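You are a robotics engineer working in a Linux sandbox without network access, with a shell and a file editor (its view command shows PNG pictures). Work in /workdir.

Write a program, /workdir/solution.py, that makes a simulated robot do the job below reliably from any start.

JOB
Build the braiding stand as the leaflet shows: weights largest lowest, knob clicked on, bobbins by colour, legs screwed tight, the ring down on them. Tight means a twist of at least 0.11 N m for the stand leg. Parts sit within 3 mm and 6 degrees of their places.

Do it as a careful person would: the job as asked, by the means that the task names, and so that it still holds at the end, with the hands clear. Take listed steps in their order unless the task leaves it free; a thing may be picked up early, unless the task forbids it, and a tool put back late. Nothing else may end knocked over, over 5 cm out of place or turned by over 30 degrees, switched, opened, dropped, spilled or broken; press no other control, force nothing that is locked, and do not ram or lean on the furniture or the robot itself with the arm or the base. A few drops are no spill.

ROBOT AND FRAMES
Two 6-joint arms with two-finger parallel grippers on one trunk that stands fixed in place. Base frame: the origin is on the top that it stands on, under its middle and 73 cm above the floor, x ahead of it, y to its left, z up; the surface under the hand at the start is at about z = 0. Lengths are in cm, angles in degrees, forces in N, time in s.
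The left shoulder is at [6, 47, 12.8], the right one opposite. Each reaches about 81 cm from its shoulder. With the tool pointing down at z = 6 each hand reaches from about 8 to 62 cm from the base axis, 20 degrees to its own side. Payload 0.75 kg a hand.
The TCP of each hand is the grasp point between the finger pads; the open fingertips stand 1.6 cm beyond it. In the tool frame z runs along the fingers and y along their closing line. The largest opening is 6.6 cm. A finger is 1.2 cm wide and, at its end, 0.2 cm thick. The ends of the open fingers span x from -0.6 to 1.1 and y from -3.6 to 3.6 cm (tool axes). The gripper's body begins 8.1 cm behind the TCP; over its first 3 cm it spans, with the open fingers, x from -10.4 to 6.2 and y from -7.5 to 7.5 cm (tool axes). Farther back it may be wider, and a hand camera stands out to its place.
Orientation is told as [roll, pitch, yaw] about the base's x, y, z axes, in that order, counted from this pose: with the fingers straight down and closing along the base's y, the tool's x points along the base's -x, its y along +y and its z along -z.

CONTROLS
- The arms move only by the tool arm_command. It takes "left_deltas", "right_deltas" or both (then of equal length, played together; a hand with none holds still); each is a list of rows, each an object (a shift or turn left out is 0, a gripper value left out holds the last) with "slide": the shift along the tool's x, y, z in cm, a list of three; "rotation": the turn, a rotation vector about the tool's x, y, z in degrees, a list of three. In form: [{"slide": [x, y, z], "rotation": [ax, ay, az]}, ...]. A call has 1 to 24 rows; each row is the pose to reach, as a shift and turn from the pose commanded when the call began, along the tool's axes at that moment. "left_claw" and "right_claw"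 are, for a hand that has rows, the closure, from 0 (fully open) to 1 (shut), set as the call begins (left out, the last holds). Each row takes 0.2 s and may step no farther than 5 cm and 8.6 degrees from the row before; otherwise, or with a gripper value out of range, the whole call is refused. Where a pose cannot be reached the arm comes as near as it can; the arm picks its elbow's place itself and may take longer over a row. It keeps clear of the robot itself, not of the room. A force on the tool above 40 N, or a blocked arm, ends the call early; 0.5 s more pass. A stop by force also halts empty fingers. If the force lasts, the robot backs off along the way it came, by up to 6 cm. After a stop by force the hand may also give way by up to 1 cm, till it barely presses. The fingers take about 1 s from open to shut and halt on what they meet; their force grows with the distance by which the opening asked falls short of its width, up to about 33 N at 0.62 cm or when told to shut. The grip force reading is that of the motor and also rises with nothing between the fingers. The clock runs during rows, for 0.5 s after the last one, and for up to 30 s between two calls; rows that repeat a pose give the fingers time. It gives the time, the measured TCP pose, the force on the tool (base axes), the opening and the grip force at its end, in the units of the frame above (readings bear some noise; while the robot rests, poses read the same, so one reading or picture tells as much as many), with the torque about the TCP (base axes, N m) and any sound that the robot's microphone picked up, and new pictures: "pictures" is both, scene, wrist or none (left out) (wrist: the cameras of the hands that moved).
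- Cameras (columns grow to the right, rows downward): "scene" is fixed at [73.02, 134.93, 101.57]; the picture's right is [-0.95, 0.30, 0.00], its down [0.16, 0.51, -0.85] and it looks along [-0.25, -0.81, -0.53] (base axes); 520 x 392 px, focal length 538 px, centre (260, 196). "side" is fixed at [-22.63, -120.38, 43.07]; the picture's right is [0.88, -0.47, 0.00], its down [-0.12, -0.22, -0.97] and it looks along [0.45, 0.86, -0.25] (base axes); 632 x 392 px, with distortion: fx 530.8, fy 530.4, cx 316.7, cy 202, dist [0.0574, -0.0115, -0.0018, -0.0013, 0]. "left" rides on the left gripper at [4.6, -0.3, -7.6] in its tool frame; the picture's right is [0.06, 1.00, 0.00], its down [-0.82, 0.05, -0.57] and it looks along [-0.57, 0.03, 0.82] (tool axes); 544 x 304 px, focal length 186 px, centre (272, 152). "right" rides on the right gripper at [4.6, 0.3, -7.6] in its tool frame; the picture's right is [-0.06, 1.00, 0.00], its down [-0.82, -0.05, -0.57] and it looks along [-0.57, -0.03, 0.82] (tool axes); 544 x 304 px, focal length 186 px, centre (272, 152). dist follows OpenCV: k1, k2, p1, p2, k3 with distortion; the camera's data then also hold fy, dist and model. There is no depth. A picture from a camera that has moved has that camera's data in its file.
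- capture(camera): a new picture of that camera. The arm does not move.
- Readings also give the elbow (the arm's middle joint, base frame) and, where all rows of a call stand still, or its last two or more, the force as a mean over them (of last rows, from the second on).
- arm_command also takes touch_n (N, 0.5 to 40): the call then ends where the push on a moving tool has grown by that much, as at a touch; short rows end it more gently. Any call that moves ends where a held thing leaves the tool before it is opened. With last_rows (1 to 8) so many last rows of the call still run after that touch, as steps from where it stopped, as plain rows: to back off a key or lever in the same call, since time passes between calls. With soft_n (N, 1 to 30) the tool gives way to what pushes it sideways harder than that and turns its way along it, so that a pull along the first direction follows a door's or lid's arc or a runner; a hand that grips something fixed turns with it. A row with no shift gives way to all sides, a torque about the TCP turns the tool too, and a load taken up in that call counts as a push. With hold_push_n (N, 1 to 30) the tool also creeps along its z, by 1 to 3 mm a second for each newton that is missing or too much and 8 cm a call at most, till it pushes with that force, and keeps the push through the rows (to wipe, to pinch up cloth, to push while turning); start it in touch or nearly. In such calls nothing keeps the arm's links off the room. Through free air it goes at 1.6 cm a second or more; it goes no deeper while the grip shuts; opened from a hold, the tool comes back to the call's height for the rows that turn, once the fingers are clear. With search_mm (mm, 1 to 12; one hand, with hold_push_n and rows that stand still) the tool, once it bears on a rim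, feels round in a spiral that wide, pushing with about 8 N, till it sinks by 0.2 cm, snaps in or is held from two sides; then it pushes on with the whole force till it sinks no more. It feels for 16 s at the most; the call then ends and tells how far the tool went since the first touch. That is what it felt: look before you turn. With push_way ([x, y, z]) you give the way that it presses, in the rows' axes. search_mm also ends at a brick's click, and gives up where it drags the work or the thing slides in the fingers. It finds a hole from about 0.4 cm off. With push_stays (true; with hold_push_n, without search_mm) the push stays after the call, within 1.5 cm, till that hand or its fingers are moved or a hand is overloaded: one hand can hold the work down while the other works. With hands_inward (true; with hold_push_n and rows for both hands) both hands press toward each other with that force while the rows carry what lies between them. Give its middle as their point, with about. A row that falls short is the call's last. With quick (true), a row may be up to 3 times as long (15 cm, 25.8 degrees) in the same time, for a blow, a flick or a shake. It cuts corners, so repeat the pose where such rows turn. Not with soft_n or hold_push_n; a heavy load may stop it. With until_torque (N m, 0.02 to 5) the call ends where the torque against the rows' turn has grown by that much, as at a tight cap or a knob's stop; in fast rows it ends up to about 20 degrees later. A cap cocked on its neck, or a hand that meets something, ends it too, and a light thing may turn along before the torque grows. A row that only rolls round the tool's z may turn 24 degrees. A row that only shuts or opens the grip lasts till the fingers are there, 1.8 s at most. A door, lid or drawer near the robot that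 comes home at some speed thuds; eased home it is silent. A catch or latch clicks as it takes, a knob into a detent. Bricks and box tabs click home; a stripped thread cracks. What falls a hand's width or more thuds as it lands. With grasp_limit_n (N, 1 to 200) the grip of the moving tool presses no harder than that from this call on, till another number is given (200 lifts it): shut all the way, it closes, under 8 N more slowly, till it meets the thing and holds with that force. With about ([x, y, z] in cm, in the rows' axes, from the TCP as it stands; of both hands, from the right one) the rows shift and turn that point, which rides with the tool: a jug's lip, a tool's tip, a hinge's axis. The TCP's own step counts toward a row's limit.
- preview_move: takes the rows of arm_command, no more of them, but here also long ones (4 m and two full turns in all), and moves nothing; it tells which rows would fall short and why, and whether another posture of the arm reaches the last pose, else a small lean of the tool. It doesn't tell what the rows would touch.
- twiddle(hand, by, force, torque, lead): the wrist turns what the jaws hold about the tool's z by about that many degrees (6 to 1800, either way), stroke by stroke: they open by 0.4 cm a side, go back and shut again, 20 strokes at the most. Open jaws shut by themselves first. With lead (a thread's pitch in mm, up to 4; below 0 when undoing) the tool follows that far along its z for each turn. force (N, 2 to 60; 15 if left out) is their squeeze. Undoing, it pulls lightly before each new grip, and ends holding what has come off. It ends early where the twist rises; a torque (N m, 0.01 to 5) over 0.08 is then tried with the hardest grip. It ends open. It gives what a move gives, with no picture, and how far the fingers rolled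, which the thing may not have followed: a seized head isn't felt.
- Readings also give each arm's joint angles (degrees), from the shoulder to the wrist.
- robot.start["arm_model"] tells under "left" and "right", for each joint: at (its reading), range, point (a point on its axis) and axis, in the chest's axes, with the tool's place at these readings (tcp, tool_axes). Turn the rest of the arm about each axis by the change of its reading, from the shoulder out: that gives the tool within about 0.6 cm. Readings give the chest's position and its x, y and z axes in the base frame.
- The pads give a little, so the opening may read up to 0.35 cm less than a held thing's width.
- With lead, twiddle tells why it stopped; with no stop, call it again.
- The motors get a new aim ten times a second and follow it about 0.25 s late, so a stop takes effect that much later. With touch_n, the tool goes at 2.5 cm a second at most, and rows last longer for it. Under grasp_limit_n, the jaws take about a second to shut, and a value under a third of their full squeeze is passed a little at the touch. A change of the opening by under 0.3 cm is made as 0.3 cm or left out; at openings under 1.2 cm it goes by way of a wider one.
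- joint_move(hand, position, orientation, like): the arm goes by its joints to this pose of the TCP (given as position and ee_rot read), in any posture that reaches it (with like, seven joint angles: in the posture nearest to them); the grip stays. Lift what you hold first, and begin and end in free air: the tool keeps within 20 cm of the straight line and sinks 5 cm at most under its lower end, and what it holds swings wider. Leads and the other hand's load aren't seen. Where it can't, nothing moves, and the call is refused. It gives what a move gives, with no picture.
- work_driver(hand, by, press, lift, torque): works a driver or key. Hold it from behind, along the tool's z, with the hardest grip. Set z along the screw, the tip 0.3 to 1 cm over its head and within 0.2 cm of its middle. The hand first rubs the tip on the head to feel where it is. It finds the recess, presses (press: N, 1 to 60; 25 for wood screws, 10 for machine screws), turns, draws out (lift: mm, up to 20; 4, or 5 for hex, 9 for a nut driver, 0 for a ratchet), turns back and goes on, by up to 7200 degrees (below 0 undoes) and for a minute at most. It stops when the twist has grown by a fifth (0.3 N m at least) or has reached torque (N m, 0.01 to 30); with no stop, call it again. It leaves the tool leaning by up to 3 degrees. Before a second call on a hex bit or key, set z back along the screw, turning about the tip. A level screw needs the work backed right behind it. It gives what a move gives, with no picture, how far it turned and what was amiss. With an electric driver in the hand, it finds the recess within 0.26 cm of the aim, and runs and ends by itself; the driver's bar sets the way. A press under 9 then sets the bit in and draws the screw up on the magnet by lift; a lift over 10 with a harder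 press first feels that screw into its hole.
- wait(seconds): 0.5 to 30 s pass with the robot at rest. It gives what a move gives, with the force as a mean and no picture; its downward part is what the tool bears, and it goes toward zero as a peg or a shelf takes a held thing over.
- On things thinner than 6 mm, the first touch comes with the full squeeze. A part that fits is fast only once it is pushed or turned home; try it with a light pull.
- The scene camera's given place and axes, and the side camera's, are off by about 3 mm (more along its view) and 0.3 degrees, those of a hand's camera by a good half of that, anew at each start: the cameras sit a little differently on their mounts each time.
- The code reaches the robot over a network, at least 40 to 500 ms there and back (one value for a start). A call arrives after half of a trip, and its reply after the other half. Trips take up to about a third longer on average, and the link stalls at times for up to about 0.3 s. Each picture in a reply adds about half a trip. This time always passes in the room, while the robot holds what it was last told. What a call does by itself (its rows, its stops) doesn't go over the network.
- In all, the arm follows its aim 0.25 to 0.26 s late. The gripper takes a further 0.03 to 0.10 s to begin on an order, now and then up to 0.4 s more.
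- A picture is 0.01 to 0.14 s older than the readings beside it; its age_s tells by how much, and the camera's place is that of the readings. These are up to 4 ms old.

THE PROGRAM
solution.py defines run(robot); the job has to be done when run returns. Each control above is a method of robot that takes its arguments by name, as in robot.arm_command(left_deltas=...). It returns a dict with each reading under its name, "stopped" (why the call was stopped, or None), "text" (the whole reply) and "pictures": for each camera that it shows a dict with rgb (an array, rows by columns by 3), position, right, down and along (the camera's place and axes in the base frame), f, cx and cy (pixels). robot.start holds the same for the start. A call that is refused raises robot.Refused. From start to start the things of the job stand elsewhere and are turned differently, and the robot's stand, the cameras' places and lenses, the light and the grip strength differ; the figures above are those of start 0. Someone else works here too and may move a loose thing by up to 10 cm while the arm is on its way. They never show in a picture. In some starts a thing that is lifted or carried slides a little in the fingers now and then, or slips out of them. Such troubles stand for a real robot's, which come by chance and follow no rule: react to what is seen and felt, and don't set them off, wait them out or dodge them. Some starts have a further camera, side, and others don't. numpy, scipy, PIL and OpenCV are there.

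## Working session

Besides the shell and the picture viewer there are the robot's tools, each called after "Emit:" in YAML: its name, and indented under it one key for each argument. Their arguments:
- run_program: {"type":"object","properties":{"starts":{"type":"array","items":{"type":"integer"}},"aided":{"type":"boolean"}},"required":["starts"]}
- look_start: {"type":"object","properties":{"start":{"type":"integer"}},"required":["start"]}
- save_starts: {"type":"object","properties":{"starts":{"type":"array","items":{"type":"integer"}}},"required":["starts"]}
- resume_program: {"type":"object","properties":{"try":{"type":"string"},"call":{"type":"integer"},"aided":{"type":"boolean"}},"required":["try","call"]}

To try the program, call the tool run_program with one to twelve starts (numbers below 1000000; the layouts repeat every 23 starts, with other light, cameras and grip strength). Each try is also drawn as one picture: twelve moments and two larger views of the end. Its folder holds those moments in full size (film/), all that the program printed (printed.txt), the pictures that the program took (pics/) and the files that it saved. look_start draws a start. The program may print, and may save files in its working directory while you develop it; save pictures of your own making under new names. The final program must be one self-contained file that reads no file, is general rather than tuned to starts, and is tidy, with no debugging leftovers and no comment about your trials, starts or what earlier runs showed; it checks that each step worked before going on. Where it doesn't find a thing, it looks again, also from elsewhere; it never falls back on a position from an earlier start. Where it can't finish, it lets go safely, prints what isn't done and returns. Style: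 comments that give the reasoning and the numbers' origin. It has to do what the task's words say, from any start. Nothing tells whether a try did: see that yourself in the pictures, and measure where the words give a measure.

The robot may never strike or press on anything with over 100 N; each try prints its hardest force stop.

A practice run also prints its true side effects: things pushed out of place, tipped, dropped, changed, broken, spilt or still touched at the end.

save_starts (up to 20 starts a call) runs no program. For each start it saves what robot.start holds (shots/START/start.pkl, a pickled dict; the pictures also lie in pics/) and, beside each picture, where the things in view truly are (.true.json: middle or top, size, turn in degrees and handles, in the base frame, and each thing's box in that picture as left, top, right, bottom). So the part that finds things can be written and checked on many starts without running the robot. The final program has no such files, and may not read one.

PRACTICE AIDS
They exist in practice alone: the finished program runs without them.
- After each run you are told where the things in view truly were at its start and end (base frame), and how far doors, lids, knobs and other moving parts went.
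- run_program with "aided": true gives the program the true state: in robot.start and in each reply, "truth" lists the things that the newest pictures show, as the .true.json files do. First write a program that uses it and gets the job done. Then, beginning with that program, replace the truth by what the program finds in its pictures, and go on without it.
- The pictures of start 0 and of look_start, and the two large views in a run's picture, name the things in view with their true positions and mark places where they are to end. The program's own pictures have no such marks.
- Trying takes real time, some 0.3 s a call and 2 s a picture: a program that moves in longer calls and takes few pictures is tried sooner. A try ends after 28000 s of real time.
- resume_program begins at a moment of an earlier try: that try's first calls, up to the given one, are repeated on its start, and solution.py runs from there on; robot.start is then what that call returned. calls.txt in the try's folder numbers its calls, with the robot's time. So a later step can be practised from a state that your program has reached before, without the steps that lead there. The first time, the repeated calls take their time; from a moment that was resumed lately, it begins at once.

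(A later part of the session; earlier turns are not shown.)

```bash
cd /workdir; cat src/c_vision.py src/d_base.py src/e_parts.py
```

```text
# ---------------------------------------------------------------- seeing

OPEN = 6.6      # the fingers' largest opening
TIP = 1.6       # the fingertips beyond the TCP
GAMMA = 2.2     # of the pictures' encoding

# Directions in log colour. Ratios of channels hardly change with shade or exposure.
BRIGHT = np.ones(3) / 3
REDDER = np.array([1., -1., 0.])    # legs and red marks against wood
WARMER = np.array([1., 0., -1.])    # brass against wood, wood against steel
WOODEN = (REDDER + WARMER) / 2      # wood against the green table, also where the sun bleaches it
GREYER = np.array([.5, -1., .5])    # paper and dark plastic against the green table
ANY = np.zeros(3)                   # any change, where the background is not known


def camera_pose(picture):
    axes = np.c_[picture['right'], picture['down'], picture['along']]
    return pose(picture['position'], Rotation.from_matrix(axes).as_matrix())


def grid(height, xs=(-4, 74), ys=(-70, 56), step=.5):
    """A level grid of places; by default all of the table that the arms can reach."""
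    x, y = np.meshgrid(np.arange(*xs, step), np.arange(*ys, step), indexing='ij')
    return np.dstack([x, y, np.full(x.shape, height)])


def finger_solids(width):
    """Blade and knuckle of both fingers in the tool's frame, traced in the hand's own pictures."""
    blade = np.vstack([box((-.65, .65), (0, .25), (TIP + .1,)), box((-1.75, 1.75), (2.3,), (-3.5,)),
                       box((-2.2, 2.8), (.25,), (-5,)), box((-2,), (.3, 2.6), (-7,))])
    knuckle = box((1, 2.9), (.25, 2.7), (-5.05, -7))
    return [(solid + [0, width / 2, 0]) * [1, sign, 1] for solid in (blade, knuckle) for sign in (-1, 1)]


def in_front(frame, corners):
    """The corners of what is left of a convex solid when it is cut off 1.5 cm before the camera."""
    depth = carry(frame, corners)[:, 2] - 1.5
    front = depth > 0
    share = (depth[front, None] / (depth[front, None] - depth[~front]))[..., None]
    cuts = corners[front, None] + share * (corners[~front] - corners[front, None])
    return np.vstack([corners[front], cuts.reshape(-1, 3)])


class Piece:
    """A convex solid, or a flat mark on one, whose outline a picture should show.

    `colour` is the direction in log colour that is higher inside than outside, by `least` or more;
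    without it the piece only hides others. `trust` weighs its edge points.
    """

    def __init__(self, corners, colour=None, least=.08, trust=1., layer=0, fine=False, facing=0):
        self.corners, self.colour, self.least, self.trust = corners, colour, least, trust
        self.layer = layer      # -1: lies under all else, 0: ordered by distance, 1: a mark on top
        self.fine = fine        # too close to another edge to be told from it at a distance
        self.facing = facing    # a mark shows only from above (1) or from below (-1)
        self.middle = corners.mean(0)


class View:
    """A hand camera's picture, with the arm's readings at that moment."""

    def __init__(self, picture, arm):
        self.arm, self.q, self.width = arm, arm.q.copy(), arm.width
        self.rgb, self.focal = picture['rgb'], picture['f']
        self.centre = np.array([picture['cx'], picture['cy']]) - .5
        self.log = np.log(self.rgb.astype(np.float32) + 10)     # the offset tames noise in the dark
        self.hidden = np.zeros(self.rgb.shape[:2], np.uint8)
        for solid in finger_solids(arm.width):
            self.paint(self.hidden, carry(inverse(arm.lens()), solid), 4)
        self.fingers = self.hidden.copy()
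        if arm.load:
            self.hide(arm.load, arm.tool() @ arm.held, 7)

    @property
    def camera(self):
        return self.arm.tool(self.q) @ self.arm.lens()

    def pixels(self, points):
        """Pixel places of points in the camera's frame."""
        return points[..., :2] / np.maximum(points[..., 2:], .3) * self.focal + self.centre

    def span(self, length, place):
        """A length at a place in the room, in pixels; at least 2."""
        return max(2, length * self.focal / norm(place - self.camera[:3, 3]))

    def has_in_sight(self, place, radius):
        """Whether a level circle lies in the picture, clear of the fingers and near enough to be told."""
        return self.colours(lathe([(radius, 0)], place, 8)[None])[1].all() and norm(self.camera[:3, 3] - place) < 45

    def paint(self, mask, corners, margin):
        """Marks a convex solid, given in the camera's frame, in a mask."""
        corners = in_front(np.eye(4), corners)
        if len(corners) > 2:
            hull = cv2.convexHull(self.pixels(corners).clip(-5e3, 5e3).round().astype(np.int32))
            cv2.fillConvexPoly(mask, hull, 1)
            cv2.polylines(mask, [hull], True, 1, 2 * margin)

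    def shows(self, pixels, hidden=None):
        """Which of these pixels lie in the picture and clear of the fingers."""
        hidden = self.hidden if hidden is None else hidden
        at = pixels.round().astype(int)
        inside = ((at > 1) & (at < np.array(hidden.shape[::-1]) - 2)).all(-1)
        inside[inside] = hidden[at[inside][:, 1], at[inside][:, 0]] == 0
        return inside

    def sample(self, pixels):
        """Log colours at a two-dimensional array of pixel places."""
        return cv2.remap(self.log, pixels.astype(np.float32), None, cv2.INTER_LINEAR,
                         borderMode=cv2.BORDER_REPLICATE)

    def colours(self, points):
        """Log colours at a two-dimensional array of places in the room, and which are in sight."""
        seen = carry(inverse(self.camera), points)
        pixels = self.pixels(seen).clip(-9, 9999)
        return self.sample(pixels), self.shows(pixels) & (seen[..., 2] > .5)

    @cached_property
    def table(self):
        """The table's log colour: that of the greener half of the ground in sight."""
        ground, seen = self.colours(grid(0, (5, 55), (-55, 45), 1.))
        ground = ground[seen] if seen.any() else np.zeros((1, 3))
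        return np.median(ground[ground @ REDDER <= np.median(ground @ REDDER)], axis=0)

    def tints(self, points):
        """Like `colours`, but counted from the table's colour."""
        colours, seen = self.colours(points)
        return colours - self.table, seen

    @cached_property
    def bare(self):
        """A mask of the pixels that show bare table."""
        tints = cv2.GaussianBlur(self.log, (0, 0), 1) - self.table
        return (tints @ GREYER < .06) & (abs(tints @ WARMER) < .13)

    def is_bare(self, place):
        """Whether bare table shows all around a place that is in sight."""
        column, row = self.pixels(carry(inverse(self.camera), place)).round().astype(int)
        return self.bare[row - 2:row + 3, column - 2:column + 3].all()

    def outline(self, frame, corners, gap):
        """Points `gap` pixels apart on a convex solid's outline, and the outward normals there."""
        corners = in_front(frame, corners)
        seen = carry(frame, corners)
        if len(corners) < 3:
            return np.zeros((0, 3)), np.zeros((0, 2))
        pixels = self.pixels(seen)
        a = cv2.convexHull(pixels.astype(np.float32), returnPoints=False)[:, 0]
        b = np.roll(a, -1)
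        sides = pixels[b] - pixels[a]
        lengths = norm(sides, axis=1) + 1e-9
        ends = np.r_[0, np.cumsum(lengths)]
        along = np.arange(gap / 2, ends[-1], gap)
        k = np.searchsorted(ends, along) - 1
        t = (along - ends[k]) / lengths[k]
        t = t * seen[a[k], 2] / (t * seen[a[k], 2] + (1 - t) * seen[b[k], 2])   # undo perspective
        points = corners[a[k]] + (corners[b[k]] - corners[a[k]]) * t[:, None]
        return points, np.c_[sides[k, 1], -sides[k, 0]] / lengths[k, None]

    def edges(self, pixels, normals, colours, reach):
        """Offset along each normal of the best colour step within reach, and that step's size."""
        offsets = np.arange(-reach - 3, reach + 3.01, .5)
        line = pixels[:, None] + normals[:, None] * offsets[None, :, None]
        aside = .8 * np.c_[-normals[:, 1], normals[:, 0]][:, None]
        # A lens blurs light, not its logarithm: only in linear light does an edge stay in its place.
        light = np.exp(GAMMA * (self.sample(line + aside) + self.sample(line - aside)) / 2)
        profile = light / light.mean(1, keepdims=True) / GAMMA
        taps = np.arange(-6, 7) * .5
        kernel = -taps * np.exp(-(taps / .9) ** 2 / 2)
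        step = cv2.filter2D(profile, -1, kernel[None] / kernel[kernel > 0].sum())[:, 5:-5]
        step = np.where(colours.any(1)[:, None], (step * colours[:, None]).sum(2), norm(step, axis=2))
        offsets = offsets[6:-6]
        left, mid, right = step[:, :-2], step[:, 1:-1], step[:, 2:]
        score = np.where((mid > left) & (mid >= right), mid * np.exp(-.7 * (offsets / reach) ** 2), 0)
        best = np.arange(len(pixels)), score.argmax(1)
        a, b, c = left[best], mid[best], right[best]
        peak = offsets[best[1]] + (.25 * (a - c) / np.minimum(a - 2 * b + c, -1e-6)).clip(-.5, .5)
        return peak, np.where(score[best] > 0, b, 0)

    def visible(self, frame, pieces, hidden):
        """The pieces' outline points that are in sight, their normals, and the piece of each."""
        hidden, found = hidden.copy(), []
        for k in sorted(range(len(pieces)), key=lambda k: (-pieces[k].layer, norm(carry(frame, pieces[k].middle)))):
            piece, ray = pieces[k], carry(frame, pieces[k].middle)
            turned_away = piece.facing and piece.facing * frame[:3, 2] @ ray > -.25 * norm(ray)
            if piece.colour is not None and not turned_away:
                points, normals = self.outline(frame, piece.corners, 2.)
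                keep = self.shows(self.pixels(carry(frame, points)), hidden)
                found.append((points[keep], normals[keep], np.full(keep.sum(), k)))
            if piece.layer == 0:
                self.paint(hidden, carry(frame, piece.corners), 2)
        return (np.concatenate(column) for column in zip(*found))

    @cached_property
    def creases(self):
        """For each of eight directions, from 0 to 1, how plainly an edge crosses it at each pixel."""
        right, down = (cv2.Sobel(self.log, -1, *order) / 8 for order in ((1, 0), (0, 1)))
        slopes = np.array([norm(right * x + down * y, axis=2) for x, y, _ in map(heading, np.arange(8) * 22.5)])
        return ramp(slopes - np.roll(slopes, 4, axis=0), 0, .15) * (self.hidden == 0)

    def sweep(self, frame, pieces, reach):
        """Slides a model from a frame in the room across the picture by up to `reach` cm.

        Gives the best score, and the frame that has it.
        """
        frame = inverse(self.camera) @ frame
        points, normals, _ = self.visible(frame, pieces, self.hidden)
        scale = self.focal / max(frame[2, 3], 5)
        steps = np.arange(-int(reach * scale), reach * scale, dtype=int)
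        shifts = np.stack(np.meshgrid(steps, steps), -1).reshape(-1, 1, 2)
        at = self.pixels(carry(frame, points)).round().astype(int) + shifts
        at = at.clip(0, np.array(self.hidden.shape[::-1]) - 1)
        ways = np.round(bearing(normals.T) / 22.5).astype(int) % 8
        scores = (self.creases[ways, at[..., 1], at[..., 0]] - .3).sum(1)
        return scores.max(), self.camera @ pose((*shifts[scores.argmax(), 0] / scale, 0)) @ frame

    def match(self, frame, pieces, reach, hidden):
        """Pairs the pieces' visible outline points with edges of the picture."""
        points, normals, which = self.visible(frame, pieces, hidden)
        pixels = self.pixels(carry(frame, points))
        if not len(points):
            return points, normals, pixels, which, np.zeros(0)
        colours = np.array([np.zeros(3) if p.colour is None else p.colour for p in pieces])
        offsets, steps = self.edges(pixels, normals, colours[which], reach)
        trust = np.array([p.trust for p in pieces])[which]
        trust[steps < np.array([p.least for p in pieces])[which]] = 0
        return points, normals, pixels + normals * offsets[:, None], which, trust

    def fit(self, pieces, guess, spread, reaches, hidden=None, start=None):
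        """Moves a model, from a guess in the camera's frame, till its outlines lie on edges.

        `spread` is the guess's covariance; `reaches` are the search distances in pixels, round by
        round. Neighbouring edge points share their errors, so each counts as good to only 0.8 px.
        """
        hidden = self.hidden if hidden is None else hidden
        prior, frame = np.linalg.inv(spread), guess if start is None else start
        for reach in reaches:
            points, normals, targets, which, trust = self.match(frame, pieces, reach, hidden)
            scale = max(.8, reach * .3)
            for _ in range(3):
                seen = carry(frame, points)
                miss = ((targets - self.pixels(seen)) * normals).sum(1)
                depth = seen[:, 2:]
                slope = self.focal / depth * np.c_[normals, -(normals * seen[:, :2]).sum(1) / depth[:, 0]]
                rows = np.c_[slope, np.radians(np.cross(seen - frame[:3, 3], slope))]
                weight = trust / (1 + (miss / scale) ** 2) ** 2 / scale ** 2
                information = rows.T @ (rows * weight[:, None]) + prior
                pull = rows.T @ (miss * weight) - prior @ difference(frame, guess)
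                frame = displaced(frame, np.linalg.solve(information, pull))
        return Fit(frame, np.linalg.inv(information), which, (trust > 0) & (abs(miss) < 1.2))

    def fit_placed(self, pieces, guess, spread, reaches, aside=(0, 0, 0)):
        """Like `fit`, but all in the room's frame; the search starts `aside` of the guess."""
        camera = self.camera
        back, axes = inverse(camera), np.kron(np.eye(2), camera[:3, :3])
        fit = self.fit(pieces, back @ guess, axes.T @ spread @ axes, reaches, start=back @ pose(aside) @ guess)
        return Fit(camera @ fit.frame, axes @ fit.spread @ axes.T, fit.which, fit.good)

    def hide(self, kind, frame, margin):
        """Leaves a part's pixels out of all later fits."""
        self.paint(self.hidden, carry(inverse(self.camera) @ frame, kind.points), margin)


class Fit:
    """A model's pose, that pose's covariance, and how well the picture bears it out."""

    def __init__(self, frame, spread, which, good):
        self.frame, self.spread, self.which, self.good = frame, spread, which, good
        self.count = int(good.sum())

    def share(self, pieces=None):
        """The part of the (chosen) pieces' visible outline that lies on an edge."""
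        good = self.good if pieces is None else self.good[np.isin(self.which, pieces)]
        return good.sum() / (len(good) + 4)

    def merit(self):
        """Ranks unlike models: a plain one that fits a part of a thing explains fewer of its edges."""
        return self.count * self.share() ** 2


def spread_of(shift, tilt, axes=np.eye(3)):
    """Covariance of a pose whose errors along and about the given axes have these sizes."""
    root = np.zeros((6, 6))
    root[:3, :3], root[3:, 3:] = axes * shift, axes * tilt
    return root @ root.T


# ---------------------------------------------------------------- the base as a calibration target

# Sizes of the kit, measured in the hand cameras' pictures. The base's frame has its origin on the
# table under the rod, and the red triangle on its -y side.
BOARD, BOARD_TOP = 11.5, 2.2
ROD_TOP, PIN_TOP, STUD_TOP = 8.2, 4.4, 3.6
STUDS = np.array([[4, -4], [4, 4], [-4, 4], [-4, -4]], float)
PINS = np.array([rot_z(90 * k)[:2, :2] @ at for k in range(4) for at in ([3.1, -9.21], [9.21, -3.1])])
PIN_COLOURS = ['yellow', 'blue', 'green', 'red'] * 2    # the leaflet, anticlockwise from the triangle


def peg(radius, top, at, bottom=BOARD_TOP):
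    return lathe([(radius, bottom), (radius, top - .1), (radius - .1, top)], (*at, 0), 16)


def base_pieces(seated=()):
    """The base's outlines; the parts that are seated on it, as (kind, place), hide some of them."""
    def covered(at):
        return max([place[2] + kind.height for kind, place in seated
                    if norm(place[:2] - at) < 1 and kind is not RING], default=BOARD_TOP)

    board = np.vstack([box((-r, r), (-r, r), zs)
                       for r, zs in ((BOARD - .2, (0, BOARD_TOP)), (BOARD, (.2, BOARD_TOP - .2)))])
    pegs = ([(.39, ROD_TOP, (0, 0), -.5 * WARMER - .6 * BRIGHT)]
            + [(.25, PIN_TOP, at, .6 * WARMER - .5 * BRIGHT) for at in PINS]
            + [(.37, STUD_TOP, at, -WARMER) for at in STUDS])
    return ([Piece(board, WOODEN, .06, trust=.5, layer=-1)]
            + [Piece(lathe([(kind.radius + .1, 0), (kind.radius + .1, kind.height)], place))
               for kind, place in seated]
            + [Piece(peg(radius, top, at, covered(at)), colour)
               for radius, top, at, colour in pegs if covered(at) < top - .5])


class Calibration:
    """A Kalman filter for both arms' reading errors and the base's place, fed by views of the base.

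    The state holds the 15 errors of each arm (6 joint offsets, 3 sags, 6 for the camera's mount),
    then x, y and yaw of the base.
    """

    ARM_DOUBT = np.r_[[2.5] * 6, [.7] * 3, [.2] * 3, [.2] * 3]      # as the robot's data sheet has it
    ARM_DRIFT = np.r_[[.01] * 6, np.zeros(9)]
    VIEW_NOISE = np.diag(np.r_[[.03] * 3, [.08] * 3] ** 2)          # what the error model leaves over

    def __init__(self, arms):
        self.slots = {arm: slice(15 * k, 15 * k + 15) for k, arm in enumerate(arms)}
        self.state = np.zeros(33)
        self.spread = np.diag(np.r_[self.ARM_DOUBT, self.ARM_DOUBT, 1, 1, 1] ** 2)
        for arm, slot in self.slots.items():
            arm.errors = self.state[slot]       # a view into the state, so the arms stay up to date

    @property
    def base(self):
        return self.base_pose(self.state)

    @staticmethod
    def base_pose(state):
        return pose((state[30], state[31], 0), rot_z(state[32]))

    def set_base(self, place, doubt):
        """Starts afresh from a rough (x, y, yaw) that is good to about `doubt` cm."""
        self.state[30:] = place
        self.spread[30:], self.spread[:, 30:] = 0, 0
        self.spread[30:, 30:] = np.diag([doubt, doubt, 3 * doubt]) ** 2

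    def loosen(self, doubt):
        """The base stands loose: a touch may have shifted it by about this much."""
        self.spread[30:, 30:] += np.diag([doubt, doubt, 4 * doubt]) ** 2

    def seen_from(self, view, state):
        errors = state[self.slots[view.arm]]
        return inverse(view.arm.tool(view.q, errors) @ view.arm.lens(errors)) @ self.base_pose(state)

    def slopes(self, function):
        """A pose that depends on the state, and its derivative by the state."""
        now = function(self.state)
        return now, np.array([difference(function(self.state + step), now) / .01
                              for step in .01 * np.eye(33)]).T

    def observe(self, view, pieces, hidden=None, start=None):
        """Fits the base in a view and learns from it; tells whether the picture agrees."""
        guess, slopes = self.slopes(lambda state: self.seen_from(view, state))
        expected = slopes @ self.spread @ slopes.T + self.VIEW_NOISE
        # Search as far as the base's corners can be off. Thin pegs only help once the board is near.
        doubt = np.sqrt(np.trace(expected[:3, :3])) + .2 * np.sqrt(np.trace(expected[3:, 3:]))
        reach = 2 * doubt * view.focal / norm(guess[:3, 3])
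        rough = [r for r in (20, 14, 10) if r < 1.5 * reach]
        if rough:
            board = pieces[:1] + [piece for piece in pieces if piece.colour is None]
            start = view.fit(board, guess, expected, rough, hidden, start).frame
        fit = view.fit(pieces, guess, expected, (6, 4, 3, 2, 2), hidden, start)
        log('  base %.2f %d' % (fit.share(), fit.count), difference(fit.frame, guess))  #D
        if fit.count < 60 or fit.share() < .55:
            # From right above, the board's rim blurs into its shadow; then the pegs have to vouch for it.
            return fit.share(range(1, len(pieces))) > .5 and norm(difference(fit.frame, guess)[:3]) < .3
        gain = self.spread @ slopes.T @ np.linalg.inv(expected)
        change = gain @ difference(fit.frame, guess)
        self.state += change
        self.spread += gain @ (fit.spread - expected) @ gain.T
        # Linearising over a large correction is off by some 5 % of it; that much is left open.
        drift = np.r_[self.ARM_DRIFT, self.ARM_DRIFT, .005, .005, .01]
        self.spread = (self.spread + self.spread.T) / 2 + np.diag((.05 * change) ** 2 + drift ** 2)
        return True


# ---------------------------------------------------------------- the loose parts

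class Kind:
    """A sort of part: its looks and the ways to hold it. Its origin is the middle of its underside."""

    def __init__(self, name, radius, height, pieces, grasps, width=None, in_hand=None):
        self.name, self.radius, self.height, self.pieces = name, radius, height, pieces
        self.in_hand = in_hand or pieces        # its looks between the fingers, over the board
        self.plain = [piece for piece in pieces if not piece.fine]      # what shows from afar
        self.grasps = grasps                    # poses of the tool in the part's frame
        self.width = width or 2 * radius        # between the fingers
        self.opening = min(OPEN, self.width + 1.6)
        levels = np.linspace(0, height, 2 + int(height / 3))
        self.points = lathe([(radius, z) for z in levels], sides=8 + int(3 * radius))

    def middle(self, frame):
        return carry(frame, self.height / 2 * UP)

    def resting(self, place, axes):
        """The frame with these axes in which the part rests on a level top, its middle over a place."""
        rise = self.height / 2 * abs(axes[2, 2]) + self.radius * norm(axes[:2, 2])
        return pose(place + rise * UP - self.height / 2 * axes[:, 2], axes)

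    def settled(self, frame):
        """A fitted frame with its y axis made level, and upright or on its side if it nearly is."""
        tilt = tilt_of(frame)
        if self is RING and tilt > 2:       # its holes leave no choice of axes
            return frame
        if abs(wrap(tilt, 90)) < 7:
            tilt = 90 * round(tilt / 90)
        axes = rot_z(bearing(frame[:, 2 if tilt % 180 else 0])) @ rot_y(tilt)
        return pose(self.middle(frame) - self.height / 2 * axes[:, 2], axes)

    def ends(self, frame):
        """The frames that tell this pose: a lying weight or bobbin may be stood on either end."""
        if self in (KNOB, LEG) or tilt_of(frame) < 70:
            return [frame]
        return [frame, frame @ pose(self.height * UP, rot_y(180) @ rot_z(180))]

    def alike(self, frame, other):
        """Of all frames that tell this pose, the nearest to another."""
        frame = max(self.ends(frame), key=lambda end: end[:, 2] @ other[:, 2])
        twist = bearing(frame[:3, :3].T @ other[:3, 0])
        return frame @ pose(axes=rot_z(twist - wrap(twist, 90) if self is RING else twist))

    def side_grasps(self, tilt):
        """Grasps for a part that has toppled; the tips pass its axis, but stay 0.35 cm above the table.

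        The hand leans so as to turn it up as far as it can. Where there is no room for that, a grasp
        by a short part's ends or square across a leg at least serves to lay it somewhere else.
        """
        depth, middle = max(0, TIP + .35 - self.radius), pose(self.height / 2 * UP)
        grasps = [grasp(tilt - lean, .55 * self.height, depth)
                  for lean in ((38,) if self is LEG else (13, 20, 28)) if tilt - lean > STEEP]
        if abs(tilt - 90) < 15 and abs(self.height - self.width) < .3:
            grasps.append(middle @ pose(axes=turn((90, 0, 0))) @ grasp(0, 0, depth))
        if abs(tilt - 90) < 25 and self is LEG:
            grasps += [middle @ grasp(lean, 0, depth) for lean in (90, -90)]
        return grasps

    def stays_lying(self, hold):
        """Whether a part that is held so can only be laid down again."""
        return abs(hold[2, 1]) > .7 or self is LEG and abs(hold[2, 2]) < .3


def grasp(lean, height, depth, aside=0.):
    """The tool's pose that pinches a part at this height, `depth` beyond the TCP."""
    axes = tool_axes(0, lean)
    return pose((0, aside, height) - depth * axes[:, 2], axes)


# Leaning the hand, with the part upright, adds up to 9 cm of reach; leaning it back clears the arm's own foot.
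# Beyond STEEP the camera no longer sees a peg under the part, but the hand can fetch it out of a corner.
LEANS, STEEP = (0, 8, 15, 22, 28, -20, 36, 44), 30


def low_grasps(height, depth, aside=0., leans=LEANS):
    """Grasps near the table; they rise with the lean so that the tips' corners stay 0.25 cm up."""
    return [grasp(lean, height + .006 * abs(lean), depth, aside) for lean in leans]


def disc(radius, bottom, top, bevel=.06, sides=40):
    return lathe([(radius - bevel, bottom), (radius, bottom + bevel), (radius, top - bevel),
                  (radius - bevel, top)], sides=sides)


def mark(radius, height, colour, least, at=(0, 0), trust=1., fine=False):
    return Piece(lathe([(radius, height)], (*at, 0)), colour, least, trust, 1, fine, 1 if height else -1)


def weight(name, diameter):
    pieces = [Piece(disc(diameter / 2, 0, 1.2), ANY, .1), mark(diameter / 2 - .04, 1.2, ANY, .1, trust=.3),
              mark(.475, 1.2, -BRIGHT, .1)]
    return Kind(name + ' weight', diameter / 2, 1.2, pieces, low_grasps(.8, 1.1))


def bobbin(name, label):
    """Two wooden flanges with thread between them, and a round label of the thread's colour on top."""
    pieces = [Piece(disc(1.7, 2.8, 3.6), ANY, .1),
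              Piece(disc(1.56, .9, 2.8, .01), label - .5 * BRIGHT, .1, fine=True),
              Piece(disc(1.7, 0, .7), WOODEN, .05, trust=.3), mark(1.66, 3.6, ANY, .1, trust=.3),
              mark(1.467, 3.6, label, .1, fine=True), mark(.635, 3.6, -label, .1, fine=True),
              mark(.37, 3.6, -BRIGHT, .15)]
    in_hand = pieces[:2] + [Piece(pieces[2].corners, ANY)] + pieces[3:]     # there wood lies before wood
    return Kind(name + ' bobbin', 1.7, 3.6, pieces, [grasp(lean, 3., 0) for lean in LEANS], in_hand=in_hand)


WEIGHTS = [weight('largest', 4.8), weight('large', 4.1), weight('small', 3.4), weight('smallest', 2.7)]
KNOB = Kind('knob', 1.1, 2.2, [Piece(lathe([(1.1, 0), (1.1, 1.6), (.95, 2), (.6, 2.2)]), 2 * GREYER - BRIGHT),
                               mark(.42, 0, -BRIGHT, .1)], low_grasps(1.1, .9))
BOBBINS = {colour: bobbin(colour, label) for colour, label in
           dict(yellow=WARMER, red=REDDER, green=-REDDER, blue=-WARMER).items()}

RACK_TOP, LEG_SHOULDER = 1.4, 13.
LEG_BODY = disc(1.1, 0, LEG_SHOULDER, .03)
LEG_HEAD = [Piece(lathe([(.58, LEG_SHOULDER), (.58, 14.2), (.4, 14.5)]), ANY),
            Piece(lathe([(1.08, LEG_SHOULDER)]), ANY, trust=.3), mark(.4, 14.5, ANY, .08)]
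# The more the hand leans the lower it holds a leg, or else the foot would leave the picture.
# Shade helps to tell a leg from the rack and its neighbours; over the board its own shadow would mislead.
LEG = Kind('leg', 1.1, 14.5, [Piece(LEG_BODY, REDDER - .3 * BRIGHT)] + LEG_HEAD,
           [grasp(lean, 11 - lean / 16, 0) for lean in (0, 8, 15, 20, 24)],
           in_hand=[Piece(LEG_BODY, REDDER)] + LEG_HEAD)

# The ring is too wide for the fingers: they take it by its wall, one of them in the bore.
RING_RIM, RING_BORE = 8.05, 2.5
RING_HOLES = [2, 3, 4, 5]       # among its pieces
RING = Kind('ring', RING_RIM, 1.6,
            [Piece(disc(RING_RIM, 0, 1.6, sides=96), WOODEN, .04, layer=-1), mark(RING_BORE, 1.6, ANY, .06)]
            + [mark(.65, 1.6, -BRIGHT, .1, at, 2.) for at in STUDS],
            [tool for side in (-1, 1) for tool in low_grasps(.9, 1., side * (RING_RIM + RING_BORE) / 2, LEANS[:4])],
            RING_RIM - RING_BORE)

KIT = WEIGHTS + [KNOB] + [kind for kind in BOBBINS.values() for _ in range(2)] + [LEG] * 4 + [RING]     # in order
```

```bash
cd /workdir; cat src/f_find.py src/g_plan.py
```

```text
# ---------------------------------------------------------------- finding things from afar

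LABEL = lathe([(1.05, 0)], sides=16)     # around a part's hole; there lie both label and brass


def ramp(values, low, high):
    return np.clip((values - low) / (high - low), 0, 1)


def blurred(values, sigma):
    return cv2.GaussianBlur(values.astype(np.float32), (0, 0), sigma)


def clearance(places, cylinders):
    """The distance from each place to the nearest of the cylinders (x, y, radius, ...)."""
    return (cdist(places[:, :2], cylinders[:, :2]) - cylinders[:, 2]).min(1, initial=np.inf)


def peaks(score, least, apart):
    """Indices of the local maxima above a bound, the highest first."""
    top = cv2.dilate(score.astype(np.float32), np.ones((2 * apart + 1,) * 2, np.uint8))
    found = np.argwhere((score.astype(np.float32) >= top) & (score > least))
    return sorted(map(tuple, found), key=lambda at: -score[at])


def match_wood(views, height, shape, yaws, avoid=None):
    """Place and yaw at which a flat wooden shape best explains the views, and the share explained.

    shape(x, y) is 1 on the wood and negative where bare table has to show around it.
    """
    places = grid(height)
    votes, count = np.zeros(places.shape[:2]), np.zeros(places.shape[:2])
    for view in views:
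        tints, seen = view.tints(places)
        votes += seen * (2 * ramp(tints @ WOODEN, .03, .13) - 1)
        count += seen
    wood = (votes / np.maximum(count, 1)).astype(np.float32)
    if avoid is not None:
        wood[norm(places[..., :2] - avoid[:2], axis=2) < BOARD] = 0
    patch, best = grid(0, (-20, 20.1), (-20, 20.1)), (-np.inf,)
    for yaw in yaws:
        x, y, _ = np.moveaxis(patch @ rot_z(yaw), 2, 0)
        template = shape(x, y).astype(np.float32)
        score = cv2.filter2D(wood, -1, template, borderType=cv2.BORDER_CONSTANT) / abs(template).sum()
        at = np.unravel_index(score.argmax(), score.shape)
        best = max(best, (score[at], *places[at][:2], yaw))
    return np.array(best[1:]), best[0]


def board_shape(x, y):
    out = np.maximum(abs(x), abs(y)) - BOARD
    return (out < 0) - 1. * ((out > 0) & (out < 2.5))


def ring_shape(x, y):
    r = np.hypot(x, y)
    return ((r > RING_BORE) & (r < RING.radius)) - 2. * (r < RING_BORE) - 1. * ((r > RING.radius) & (r < 10))


def find_ring(views, base):
    """The ring's pose, or None. It lies flat unless it fits clearly better aslant, as after a fall."""
    place, score = match_wood(views, RING.height, ring_shape, [0], base[:3, 3])
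    if score < .3:
        return None
    hinge, found = np.cross(UP, heading(bearing(place - base[:3, 3]))), []      # for leaning on the board
    for view, tilt, yaw in product(views, (0, 8, 20), range(0, 90, 15)):
        spread = spread_of((.7, .7, 1), (6, 6, 8)) if tilt else spread_of((.7, .7, .2), (.2, .2, 8))
        fit = view.fit_placed(RING.pieces, RING.resting(place, turn(tilt * hinge) @ rot_z(yaw)), spread, (7, 5, 3, 2))
        credit = .8 * (tilt_of(fit.frame) > 4) if tilt else 1
        found.append((credit * fit.count * fit.share(RING_HOLES), fit.frame))
    worth, frame = max(found, key=lambda item: item[0])
    return RING.settled(frame) if worth > 20 else None


def find_legs(views):
    """Places of upright legs: columns that look red-brown from foot to top in every near view."""
    votes = count = np.zeros(grid(0).shape[:2])
    for view in views:
        for height in (4, 7, 10, 13):
            tints, seen = view.tints(grid(height))
            seen &= norm(grid(0) - view.camera[:3, 3], axis=2) < 65
            votes, count = votes + seen * ramp(tints @ REDDER, .25, .35), count + seen
    score = blurred(votes / (count + .5), 1.2)
    return [(grid(0)[at], score[at]) for at in peaks(score, .6, 6)]


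def stands_free(view, kind, place):
    """The share of bare table on a line 0.6 cm outside the part's outline."""
    back = inverse(view.camera) @ pose(place)
    points, _ = view.outline(back, lathe([(kind.radius + .6, 0), (kind.radius + .6, kind.height)]), 2)
    pixels = view.pixels(carry(back, points))
    columns, rows = pixels[view.shows(pixels)].round().astype(int).T
    return view.bare[rows, columns].sum() / (len(rows) + 1)


def kinds_by_colour(view, points):
    """The kinds of weight or bobbin that the colour at these points allows."""
    tints = view.tints(points[None])[0][0]
    red, warm = tints @ REDDER, tints @ WARMER
    reddish = red > np.maximum(.3, .65 * warm)
    glare = (tints @ BRIGHT > .15) | (tints[:, 0] + view.table[0] > np.log(235))
    brassy = (warm > .25) | glare & (red > .02)
    for kinds, agree in (([BOBBINS['blue']], warm < -.15), ([BOBBINS['green']], (red < -.04) & (warm > -.05)),
                         ([BOBBINS['red']], reddish), (WEIGHTS + [BOBBINS['yellow']], brassy)):
        if agree.mean() > .8:
            return kinds
    return []


def suspects(view):
    """(kind, place) pairs worth a fit: a small part has a hole in a coloured ring, or is dark."""
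    step, level = .2, 2.4
    eye = view.camera[:3, 3]
    places = grid(level, step=step)
    tints, seen = view.tints(places)
    seen = (blurred(seen, .5 / step) > .97) & (norm(places - eye, axis=2) < 52)
    radius = norm(grid(0, (-1.4, 1.5), (-1.4, 1.5), step), axis=2)
    ring, core = (radius > .8) & (radius < 1.3), radius < .45
    contrast = cv2.filter2D(tints, -1, ring / ring.sum() - core / core.sum())
    holes = (peaks(np.hypot(contrast @ REDDER, contrast @ WARMER) * seen, .06, 2)
             + peaks(contrast @ BRIGHT * seen, .12, 2))
    plastic = tints @ KNOB.pieces[0].colour
    blobs = blurred(plastic, .8 / step) - blurred(plastic, 2 / step)
    found = [(at, kind, kind.height) for at in set(holes) for kind in kinds_by_colour(view, LABEL + places[at])]
    found += [(at, KNOB, KNOB.height / 2) for at in peaks(blobs * seen, .08, 6) if abs(tints[at] @ WARMER) < .2]
    for at, kind, height in found:
        place = (eye + (places[at] - eye) * (height - eye[2]) / (level - eye[2])) * [1, 1, 0]
        if stands_free(view, kind, place) > .5:
            yield kind, place


def fit_standing(view, kind, place, step):
    """The best of nine fits of an upright part that start `step` apart around a place."""
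    spread = spread_of((.7, .7, .15), (.2, .2, .01))
    reaches = [*np.arange(view.span(step, place + kind.height * UP), 1.9, -2.5), 2, 2]
    return max((view.fit_placed(kind.pieces, pose(place), spread, reaches, aside)
                for aside in box((0, -step, step), (0, -step, step), (0,))), key=Fit.share)


def worth_of(kind, fit):
    """From afar a bobbin's rings blur into each other, and even a true one shares only 0.7."""
    return min(.9, fit.share() + .2) if kind in BOBBINS.values() else fit.share()


def sightings(view):
    """(worth, kind, place) of what may be small parts in a view from afar; they may overlap."""
    for kind, place in suspects(view):
        fit = (fit_standing(view, kind, place, .4) if kind is KNOB
               else view.fit_placed(kind.plain, pose(place), spread_of((.3, .3, .15), (.2, .2, .01)), (2, 2)))
        if worth_of(kind, fit) > .55:
            yield worth_of(kind, fit) * stands_free(view, kind, place), kind, fit.frame[:3, 3]


def find_parts(views):
    """Merges the views' sightings; a part is the surer the more of the views in reach show it."""
    groups = []
    for worth, kind, place in sorted((s for view in views for s in sightings(view)), key=lambda s: -s[0]):
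        group = next((g for g in groups if g[0] is kind and norm((g[1] - place)[:2]) < .8), None)
        if group:
            group[2].append(worth)
        else:
            groups.append((kind, place, [worth]))
    found = []
    for kind, place, worths in groups:
        chances = sum(view.has_in_sight(place + kind.height * UP, kind.radius + .3) for view in views)
        found.append((np.mean(worths[:2]) * min(1, len(worths) / (chances + .5)) ** .25, kind, place))
    return sorted(found, key=lambda item: -item[0])


def find_room(places, green, seen):
    """Upright cylinders (x, y, radius, top) for the wall and the leaflet, from a map of the green table.

    Sunlit table is as pale as paper, so the leaflet is told by its shape: it is 40 cm wide and
    stands near the table's far end.
    """
    x, y = places[..., 0], places[..., 1]
    end = np.percentile(x[green], 99.9)
    template = -np.ones((9, 47), np.float32)        # its front edge in the middle, with table around it
    template[4:, 3:-3] = 1
    score = cv2.filter2D(np.float32(seen - 2. * green), -1, template, borderType=cv2.BORDER_CONSTANT)
    front, middle = places.reshape(-1, 2)[np.where(abs(end - 20 - x) < 12, score, -np.inf).argmax()]
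    # The leaflet leans back and rises by less than 1.6 cm for each cm.
    behind = (x - front + 1) * (abs(y - middle) < 22) * ((x + y) % 2 == 0)
    leaflet = np.dstack([places, np.ones(x.shape), np.minimum(1.6 * behind, 30)])[behind > 0]
    # The wall rises where the table ends, and its sill stands out by 5 cm.
    return np.vstack([leaflet, [(end + 4.5, along, 10, 60) for along in range(-70, 60, 4)]])


def find_clutter(views, known):
    """Cylinders for the room, and for all small strangers outside the known cylinders.

    A spot is free where a third of the near views see bare table on it.
    """
    places, seen, green, bare = grid(0, step=1.), 0, 0, 0
    for view in views:
        tints, in_view = view.tints(places)
        in_view &= norm(places - view.camera[:3, 3], axis=2) < 52
        plain, greenish = abs(tints @ WARMER) < .15, blurred(tints @ GREYER, .6) < .03
        sunlit = plain & (tints @ BRIGHT > .05) | ((tints + view.table).max(2) > np.log(240))
        seen, green = seen + in_view, green + (in_view & plain & greenish)
        bare += in_view & (plain & greenish | sunlit)
    places = places[..., :2]
    room = find_room(places, green > seen / 3, seen > 0)
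    solid = (seen > 0) & (bare <= seen / 3)
    solid[solid] = clearance(places[solid], np.vstack([known, room])) > 2
    solid = cv2.morphologyEx(np.uint8(solid), cv2.MORPH_OPEN, np.ones((2, 2), np.uint8)) > 0
    return room, np.reshape([(*at, 1, 11) for at in places[solid] if at.sum() % 2 == 0], (-1, 4))


# ---------------------------------------------------------------- finding what has fallen

def support(base, places):
    """The height of the table or the board under these places."""
    return BOARD_TOP * (abs(carry(inverse(base), places))[..., :2].max(-1) < BOARD)


def strays(views, base, known):
    """Places, clear of the known cylinders, where something small looks like neither table nor board."""
    places = grid(1.4, step=.3)
    votes = count = np.zeros(places.shape[:2])
    places[..., 2] += support(base, places)
    scales = np.c_[REDDER / .15, WARMER / .25, BRIGHT / .6]     # how much shade and grain change each
    for view in views:
        tints, seen = view.tints(places)
        seen &= norm(places - view.camera[:3, 3], axis=2) < 45
        board = tints[seen & (places[..., 2] > BOARD_TOP)]
        odd = norm(tints @ scales, axis=2)
        if len(board) > 200:
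            odd = np.minimum(odd, norm((tints - np.median(board, axis=0)) @ scales, axis=2))
        votes, count = votes + seen * ramp(odd, .6, 1.2), count + seen
    odd, found = votes / (count + .3), []
    odd[odd > 0] *= clearance(places[odd > 0], known) > .4
    for at in peaks(blurred(odd, 1.7) - blurred(odd, 12), .27, 3):
        if all(norm(places[at] - place) > 1.2 for place in found):
            found.append(places[at])
    return found


def fit_through(views, pieces, frame, spread):
    """Fits a model in one view after the other, each going on from what the earlier ones showed."""
    fits = []
    for view in views:
        fits.append(view.fit_placed(pieces, frame, spread, (view.span(.45, frame[:3, 3]), 3, 2, 2)))
        # Even when calibrated, two views disagree by about 0.15 cm.
        frame, spread = fits[-1].frame, fits[-1].spread + spread_of((.15, .15, .03), .1)
    return Fit(frame, spread, np.concatenate([fit.which for fit in fits]), np.concatenate([fit.good for fit in fits]))


def has_its_colour(view, kind, frame):
    """Whether the end or the side that faces the camera has this kind's colour."""
    if kind is LEG and tilt_of(frame) > 20:
        tints, seen = view.tints(carry(frame, np.outer(np.arange(1, LEG_SHOULDER, .5), UP))[None])
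        return (tints[seen] @ REDDER > .25).sum() > .75 * seen.sum()
    if kind in (KNOB, LEG, RING):
        return True
    eye = carry(inverse(frame), view.camera[:3, 3])
    side = lathe([(kind.radius - .1, kind.height * level) for level in (.4, .5, .6)])
    side = side[side[:, :2] @ eye[:2] > .7 * kind.radius * norm(eye[:2])]
    return kind in kinds_by_colour(view, carry(frame, LABEL + kind.height * UP if eye[2] > .6 * norm(eye) else side))


def fit_fallen(views, kind, place, base, propped, hints=()):
    """The best fit of a part that lies in any way on the table or the board at a place, or None.

    It rests on an end or on its side, unless something is near on which it may be `propped`.
    """
    place = np.r_[place[:2], support(base, place)]
    views = sorted((view for view in views if view.has_in_sight(place + UP, .5)),
                   key=lambda view: norm(view.camera[:3, 3] - place))[:3]
    if not views:
        return None
    frames, starts = list(hints), []
    for tilt in np.arange(0, 181 if kind is KNOB else 91, 22.5 if propped else 90):
        count = 1 + int(max(17, 5 * kind.height) * heading(tilt)[1])    # so that its ends step by 0.6 cm
        frames += [kind.resting(place, rot_z(360 * k / count) @ rot_y(tilt)) for k in range(count)]
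    for frame in frames:
        score, frame = views[0].sweep(frame, kind.pieces, max(1.8, .4 * kind.height))
        if has_its_colour(views[0], kind, frame):
            starts.append((score, frame))
    starts = [frame for _, frame in sorted(starts, key=lambda start: -start[0])]
    resting = [kind.resting((*kind.middle(frame)[:2], place[2]), frame[:3, :3])
               for frame in starts if abs(wrap(tilt_of(frame), 90)) < 1]
    views = views[:1] + views[::-1]
    fits = [(1, fit_through(views, kind.pieces, frame, spread_of((.5, .5, .12), (1.5, 1.5, 10))))
            for frame in resting[:7]]
    for frame in starts[:7] if propped else []:
        fit = fit_through(views, kind.pieces, frame, spread_of((.5, .5, 1), 12))
        points = carry(fit.frame, kind.points)
        if np.percentile(points[:, 2] - support(base, points), 8) > -.3:
            fits.append((.92, fit))     # with more freedom it has to fit better
    return max(fits, key=lambda item: item[0] * item[1].merit())[1] if fits else None


# ---------------------------------------------------------------- keeping clear and in reach

# Obstacles are upright cylinders (x, y, radius, top). These are the robot's own post and the arms' feet,
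# with the room that it keeps around them according to preview_move.
ROBOT = [(-1, 0, 6.5, 11), (-6, 0, 5, 99)] + [(5.8, y, r, top) for y in (-47, 47) for r, top in ((11, 8.8), (6.5, 18))]
FINGERTIPS = np.array([0, 0, TIP])
YAWS = np.arange(0, 360, 15)
BLOCKED = 22        # the cost at which the hand would begin to press on an obstacle; see `crowding`


def hand_points(width):
    """Points on the hand's outside in the tool's frame, from its data sheet and its own pictures."""
    finger = []
    for z in np.linspace(TIP, -7, 9):
        root = min(1, (TIP - z) / 5.9)
        finger.append(box(np.array([-1, 0, 1]) * (.6 + 2.2 * root), width / 2 + np.array([0, .2 + 2.4 * root]), (z,)))
    finger = np.vstack(finger)
    rail = box((-2.2, 2.2), np.linspace(-7.5, 7.5, 11), (-7.5,))
    camera = box((4.2, 6.2), (-1, 1), (-7.6,))
    housing = box((-11, -9, -7, -5), (-2.3, 0, 2.3), (-8.3, -12.5))
    return np.vstack([finger, finger * [1, -1, 1], rail, camera, housing, lathe([(3.5, -13), (3.5, -20)], sides=8)])


def crowding(tool, points, obstacles):
    """A cost that begins 2 cm from an obstacle and grows steeply under 0.5 cm."""
    at = carry(tool, points)
    near = obstacles[(norm(obstacles[:, :2] - tool[:2, 3], axis=1) < obstacles[:, 2] + 20)
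                     & (obstacles[:, 3] > at[:, 2].min() - 2)]
    gaps = np.maximum(cdist(at[:, :2], near[:, :2]) - near[:, 2], at[:, 2:] - near[:, 3]).min(0)
    return .5 * (np.maximum(2 - np.sort(gaps)[:3], 0) ** 2).sum() + 30 * max(.5 - gaps.min(initial=1), 0)


def strain(arm, tool):
    """A cost for postures that work badly: a stretched elbow or a straight wrist magnify all errors."""
    if arm.margin(tool) < 2:
        return np.inf
    q = arm.readings_for(tool)
    return (max(0, 55 - q[2]) / 12) ** 2 + (max(0, 30 - q[4]) / 10) ** 2 + (q[5] / 170) ** 2


def stance_costs(arm, kind, hold, frames, rise, obstacles):
    """For each frame, the cost of holding a part there and of hovering over it."""
    points, costs = hand_points(kind.opening), []
    for frame in frames:
        tool = frame @ hold
        cost = max(strain(arm, raised(tool, rise)), strain(arm, tool))
        if cost == np.inf or carry(tool, points[points[:, 2] < -5])[:, 2].min() < .8:   # its body on the table
            costs.append(np.inf)
        else:       # best is an upright hand, with both fingertips at one height and the camera low
            costs.append(cost + crowding(tool, points, obstacles)
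                         + ((180 - tilt_of(tool)) / 20) ** 2 + (tool[2, 1] / .14) ** 2 + 5 * max(0, tool[2, 0]))
    return np.array(costs)


def set_downs(kind, hold, target):
    """For each of YAWS, the frame in which a part so held is let go at an upright target.

    The hand can lean by 52 degrees before its camera nears the table. A part that was taken from its
    side is then still tipped by up to 25; it rights itself from up to 41.
    """
    tip = turn(max(0, 180 - tilt_of(hold) - 52) * hold[:3, 1])
    if kind.stays_lying(hold):
        tip = TOOL_DOWN @ hold[:3, :3].T
    return [kind.resting(target[:3, 3], target[:3, :3] @ rot_z(yaw) @ tip) for yaw in YAWS]


class Move:
    """A way to carry a part: the arm, the tool's pose in the part's frame, and that frame at both ends."""

    def __init__(self, cost=np.inf, arm=None, hold=None, source=None, target=None):
        self.cost, self.arm, self.hold, self.source, self.target = cost, arm, hold, source, target


def best_move(arms, kind, frame, target, rise, obstacles):
    """The cheapest Move between two frames; `rise` is how far over the target the part must hover."""
    best = Move()
    # Round parts may be turned at will; the ring's holes only line up at each quarter turn.
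    allowed = (YAWS[:, None] - YAWS) % 90 == 0 if kind is RING else True
    for arm, source in product(arms, kind.ends(frame)):
        sources = [source @ pose(axes=rot_z(yaw)) for yaw in YAWS]
        for hold in kind.grasps + kind.side_grasps(tilt_of(source)):
            if target[2, 3] > 0 and 180 - tilt_of(hold) > STEEP:
                continue
            # A part that stays lying still has to be stood up by a further move.
            taking = stance_costs(arm, kind, hold, sources, 3, obstacles) + 14 * kind.stays_lying(hold)
            if taking.min() >= best.cost:
                continue
            targets = set_downs(kind, hold, target)
            costs = np.where(allowed, taking[:, None] + stance_costs(arm, kind, hold, targets, rise, obstacles), np.inf)
            i, k = np.unravel_index(costs.argmin(), costs.shape)
            if costs[i, k] < best.cost:
                spin = pose(axes=rot_z(YAWS[i]))
                best = Move(costs[i, k], arm, spin @ hold, source, targets[k] @ spin.T)
    return best


def within_reach(arm, tool, pivot):
    """Tilts a pose toward the shoulder, about a point of the tool, till the arm can reach it."""
    foot = carry(tool, pivot)
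    tilt = pose(foot, turn(-1.5 * np.cross(UP, heading(bearing(foot - arm.shoulder))))) @ pose(-foot)
    for _ in range(35):
        q = arm.readings_for(tool)
        if q[2] > 27 and q[4] < 118:
            break
        tool = tilt @ tool
    return tool


def plumb_line(arm, tool, heights):
    """Joint readings that hold the tool at these heights over a pose, as upright as reach allows."""
    pivot = arm.held[:3, 3] if arm.load else FINGERTIPS
    return [arm.readings_for(within_reach(arm, raised(tool, height), pivot)) for height in heights]


def find_route(arm, goal, obstacles, lift):
    """Joint readings that lead up by at least `lift`, across and down to a goal, clear of obstacles."""
    points = hand_points(arm.width)
    if arm.load:
        points = np.vstack([points, carry(arm.held, arm.load.points)])

    def cost(q):
        return crowding(arm.tool(q), points, obstacles) + 100 * ((q < arm.LOW - 3) | (q > arm.HIGH + 3)).any()

    def column(tool):
        stops = plumb_line(arm, tool, heights)
        return stops, np.cumsum([cost(q) for q in stops]) + .1 * heights

    heights = np.arange(0, 25, 2.)
    (up, up_costs), (down, down_costs) = column(arm.tool()), column(goal)
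    pairs = [(i, k) for i in (0, 1, 2, 3, 5, 7, 9, 12) for k in (0, 1, 2, 3, 5, 7, 9, 12) if heights[i] >= lift]
    least, route = np.inf, None
    for i, k in sorted(pairs, key=lambda pair: up_costs[pair[0]] + down_costs[pair[1]]):
        a, b = up[i], down[k]
        # Straight across in joint space, or with the waist turning first or last.
        for detour, bends in ((0, [a, b]), (1, [a, np.r_[b[0], a[1:]], b]), (1, [a, np.r_[a[0], b[1:]], b])):
            total = up_costs[i] + down_costs[k] + detour
            for first, second in zip(bends, bends[1:]):
                step = difference(arm.chain(second)[0], arm.chain(first)[0])
                count = 3 + int(norm(step[:3]) / 1.5 + abs(second - first)[5] / 10)
                for q in np.linspace(first, second, count)[1:-1]:
                    total += cost(q) if total < least else 0
            if total < least:
                least, route = total, up[1:i + 1] + bends[1:-1] + down[k::-1]
    log('  route %.1f' % least, len(route))  #D
    return route


def gaze(arm, target, distance, yaw):
    """A pose that shows a place in the middle of the strip which the fingers leave free."""
    for lean in range(0, 50, 5):
        axes = tool_axes(yaw, lean)
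        tool = pose(target - distance * axes @ rot_y(-9) @ UP - axes @ arm.lens()[:3, 3], axes)
        if arm.margin(tool) > 5:
            return tool
    return None
```

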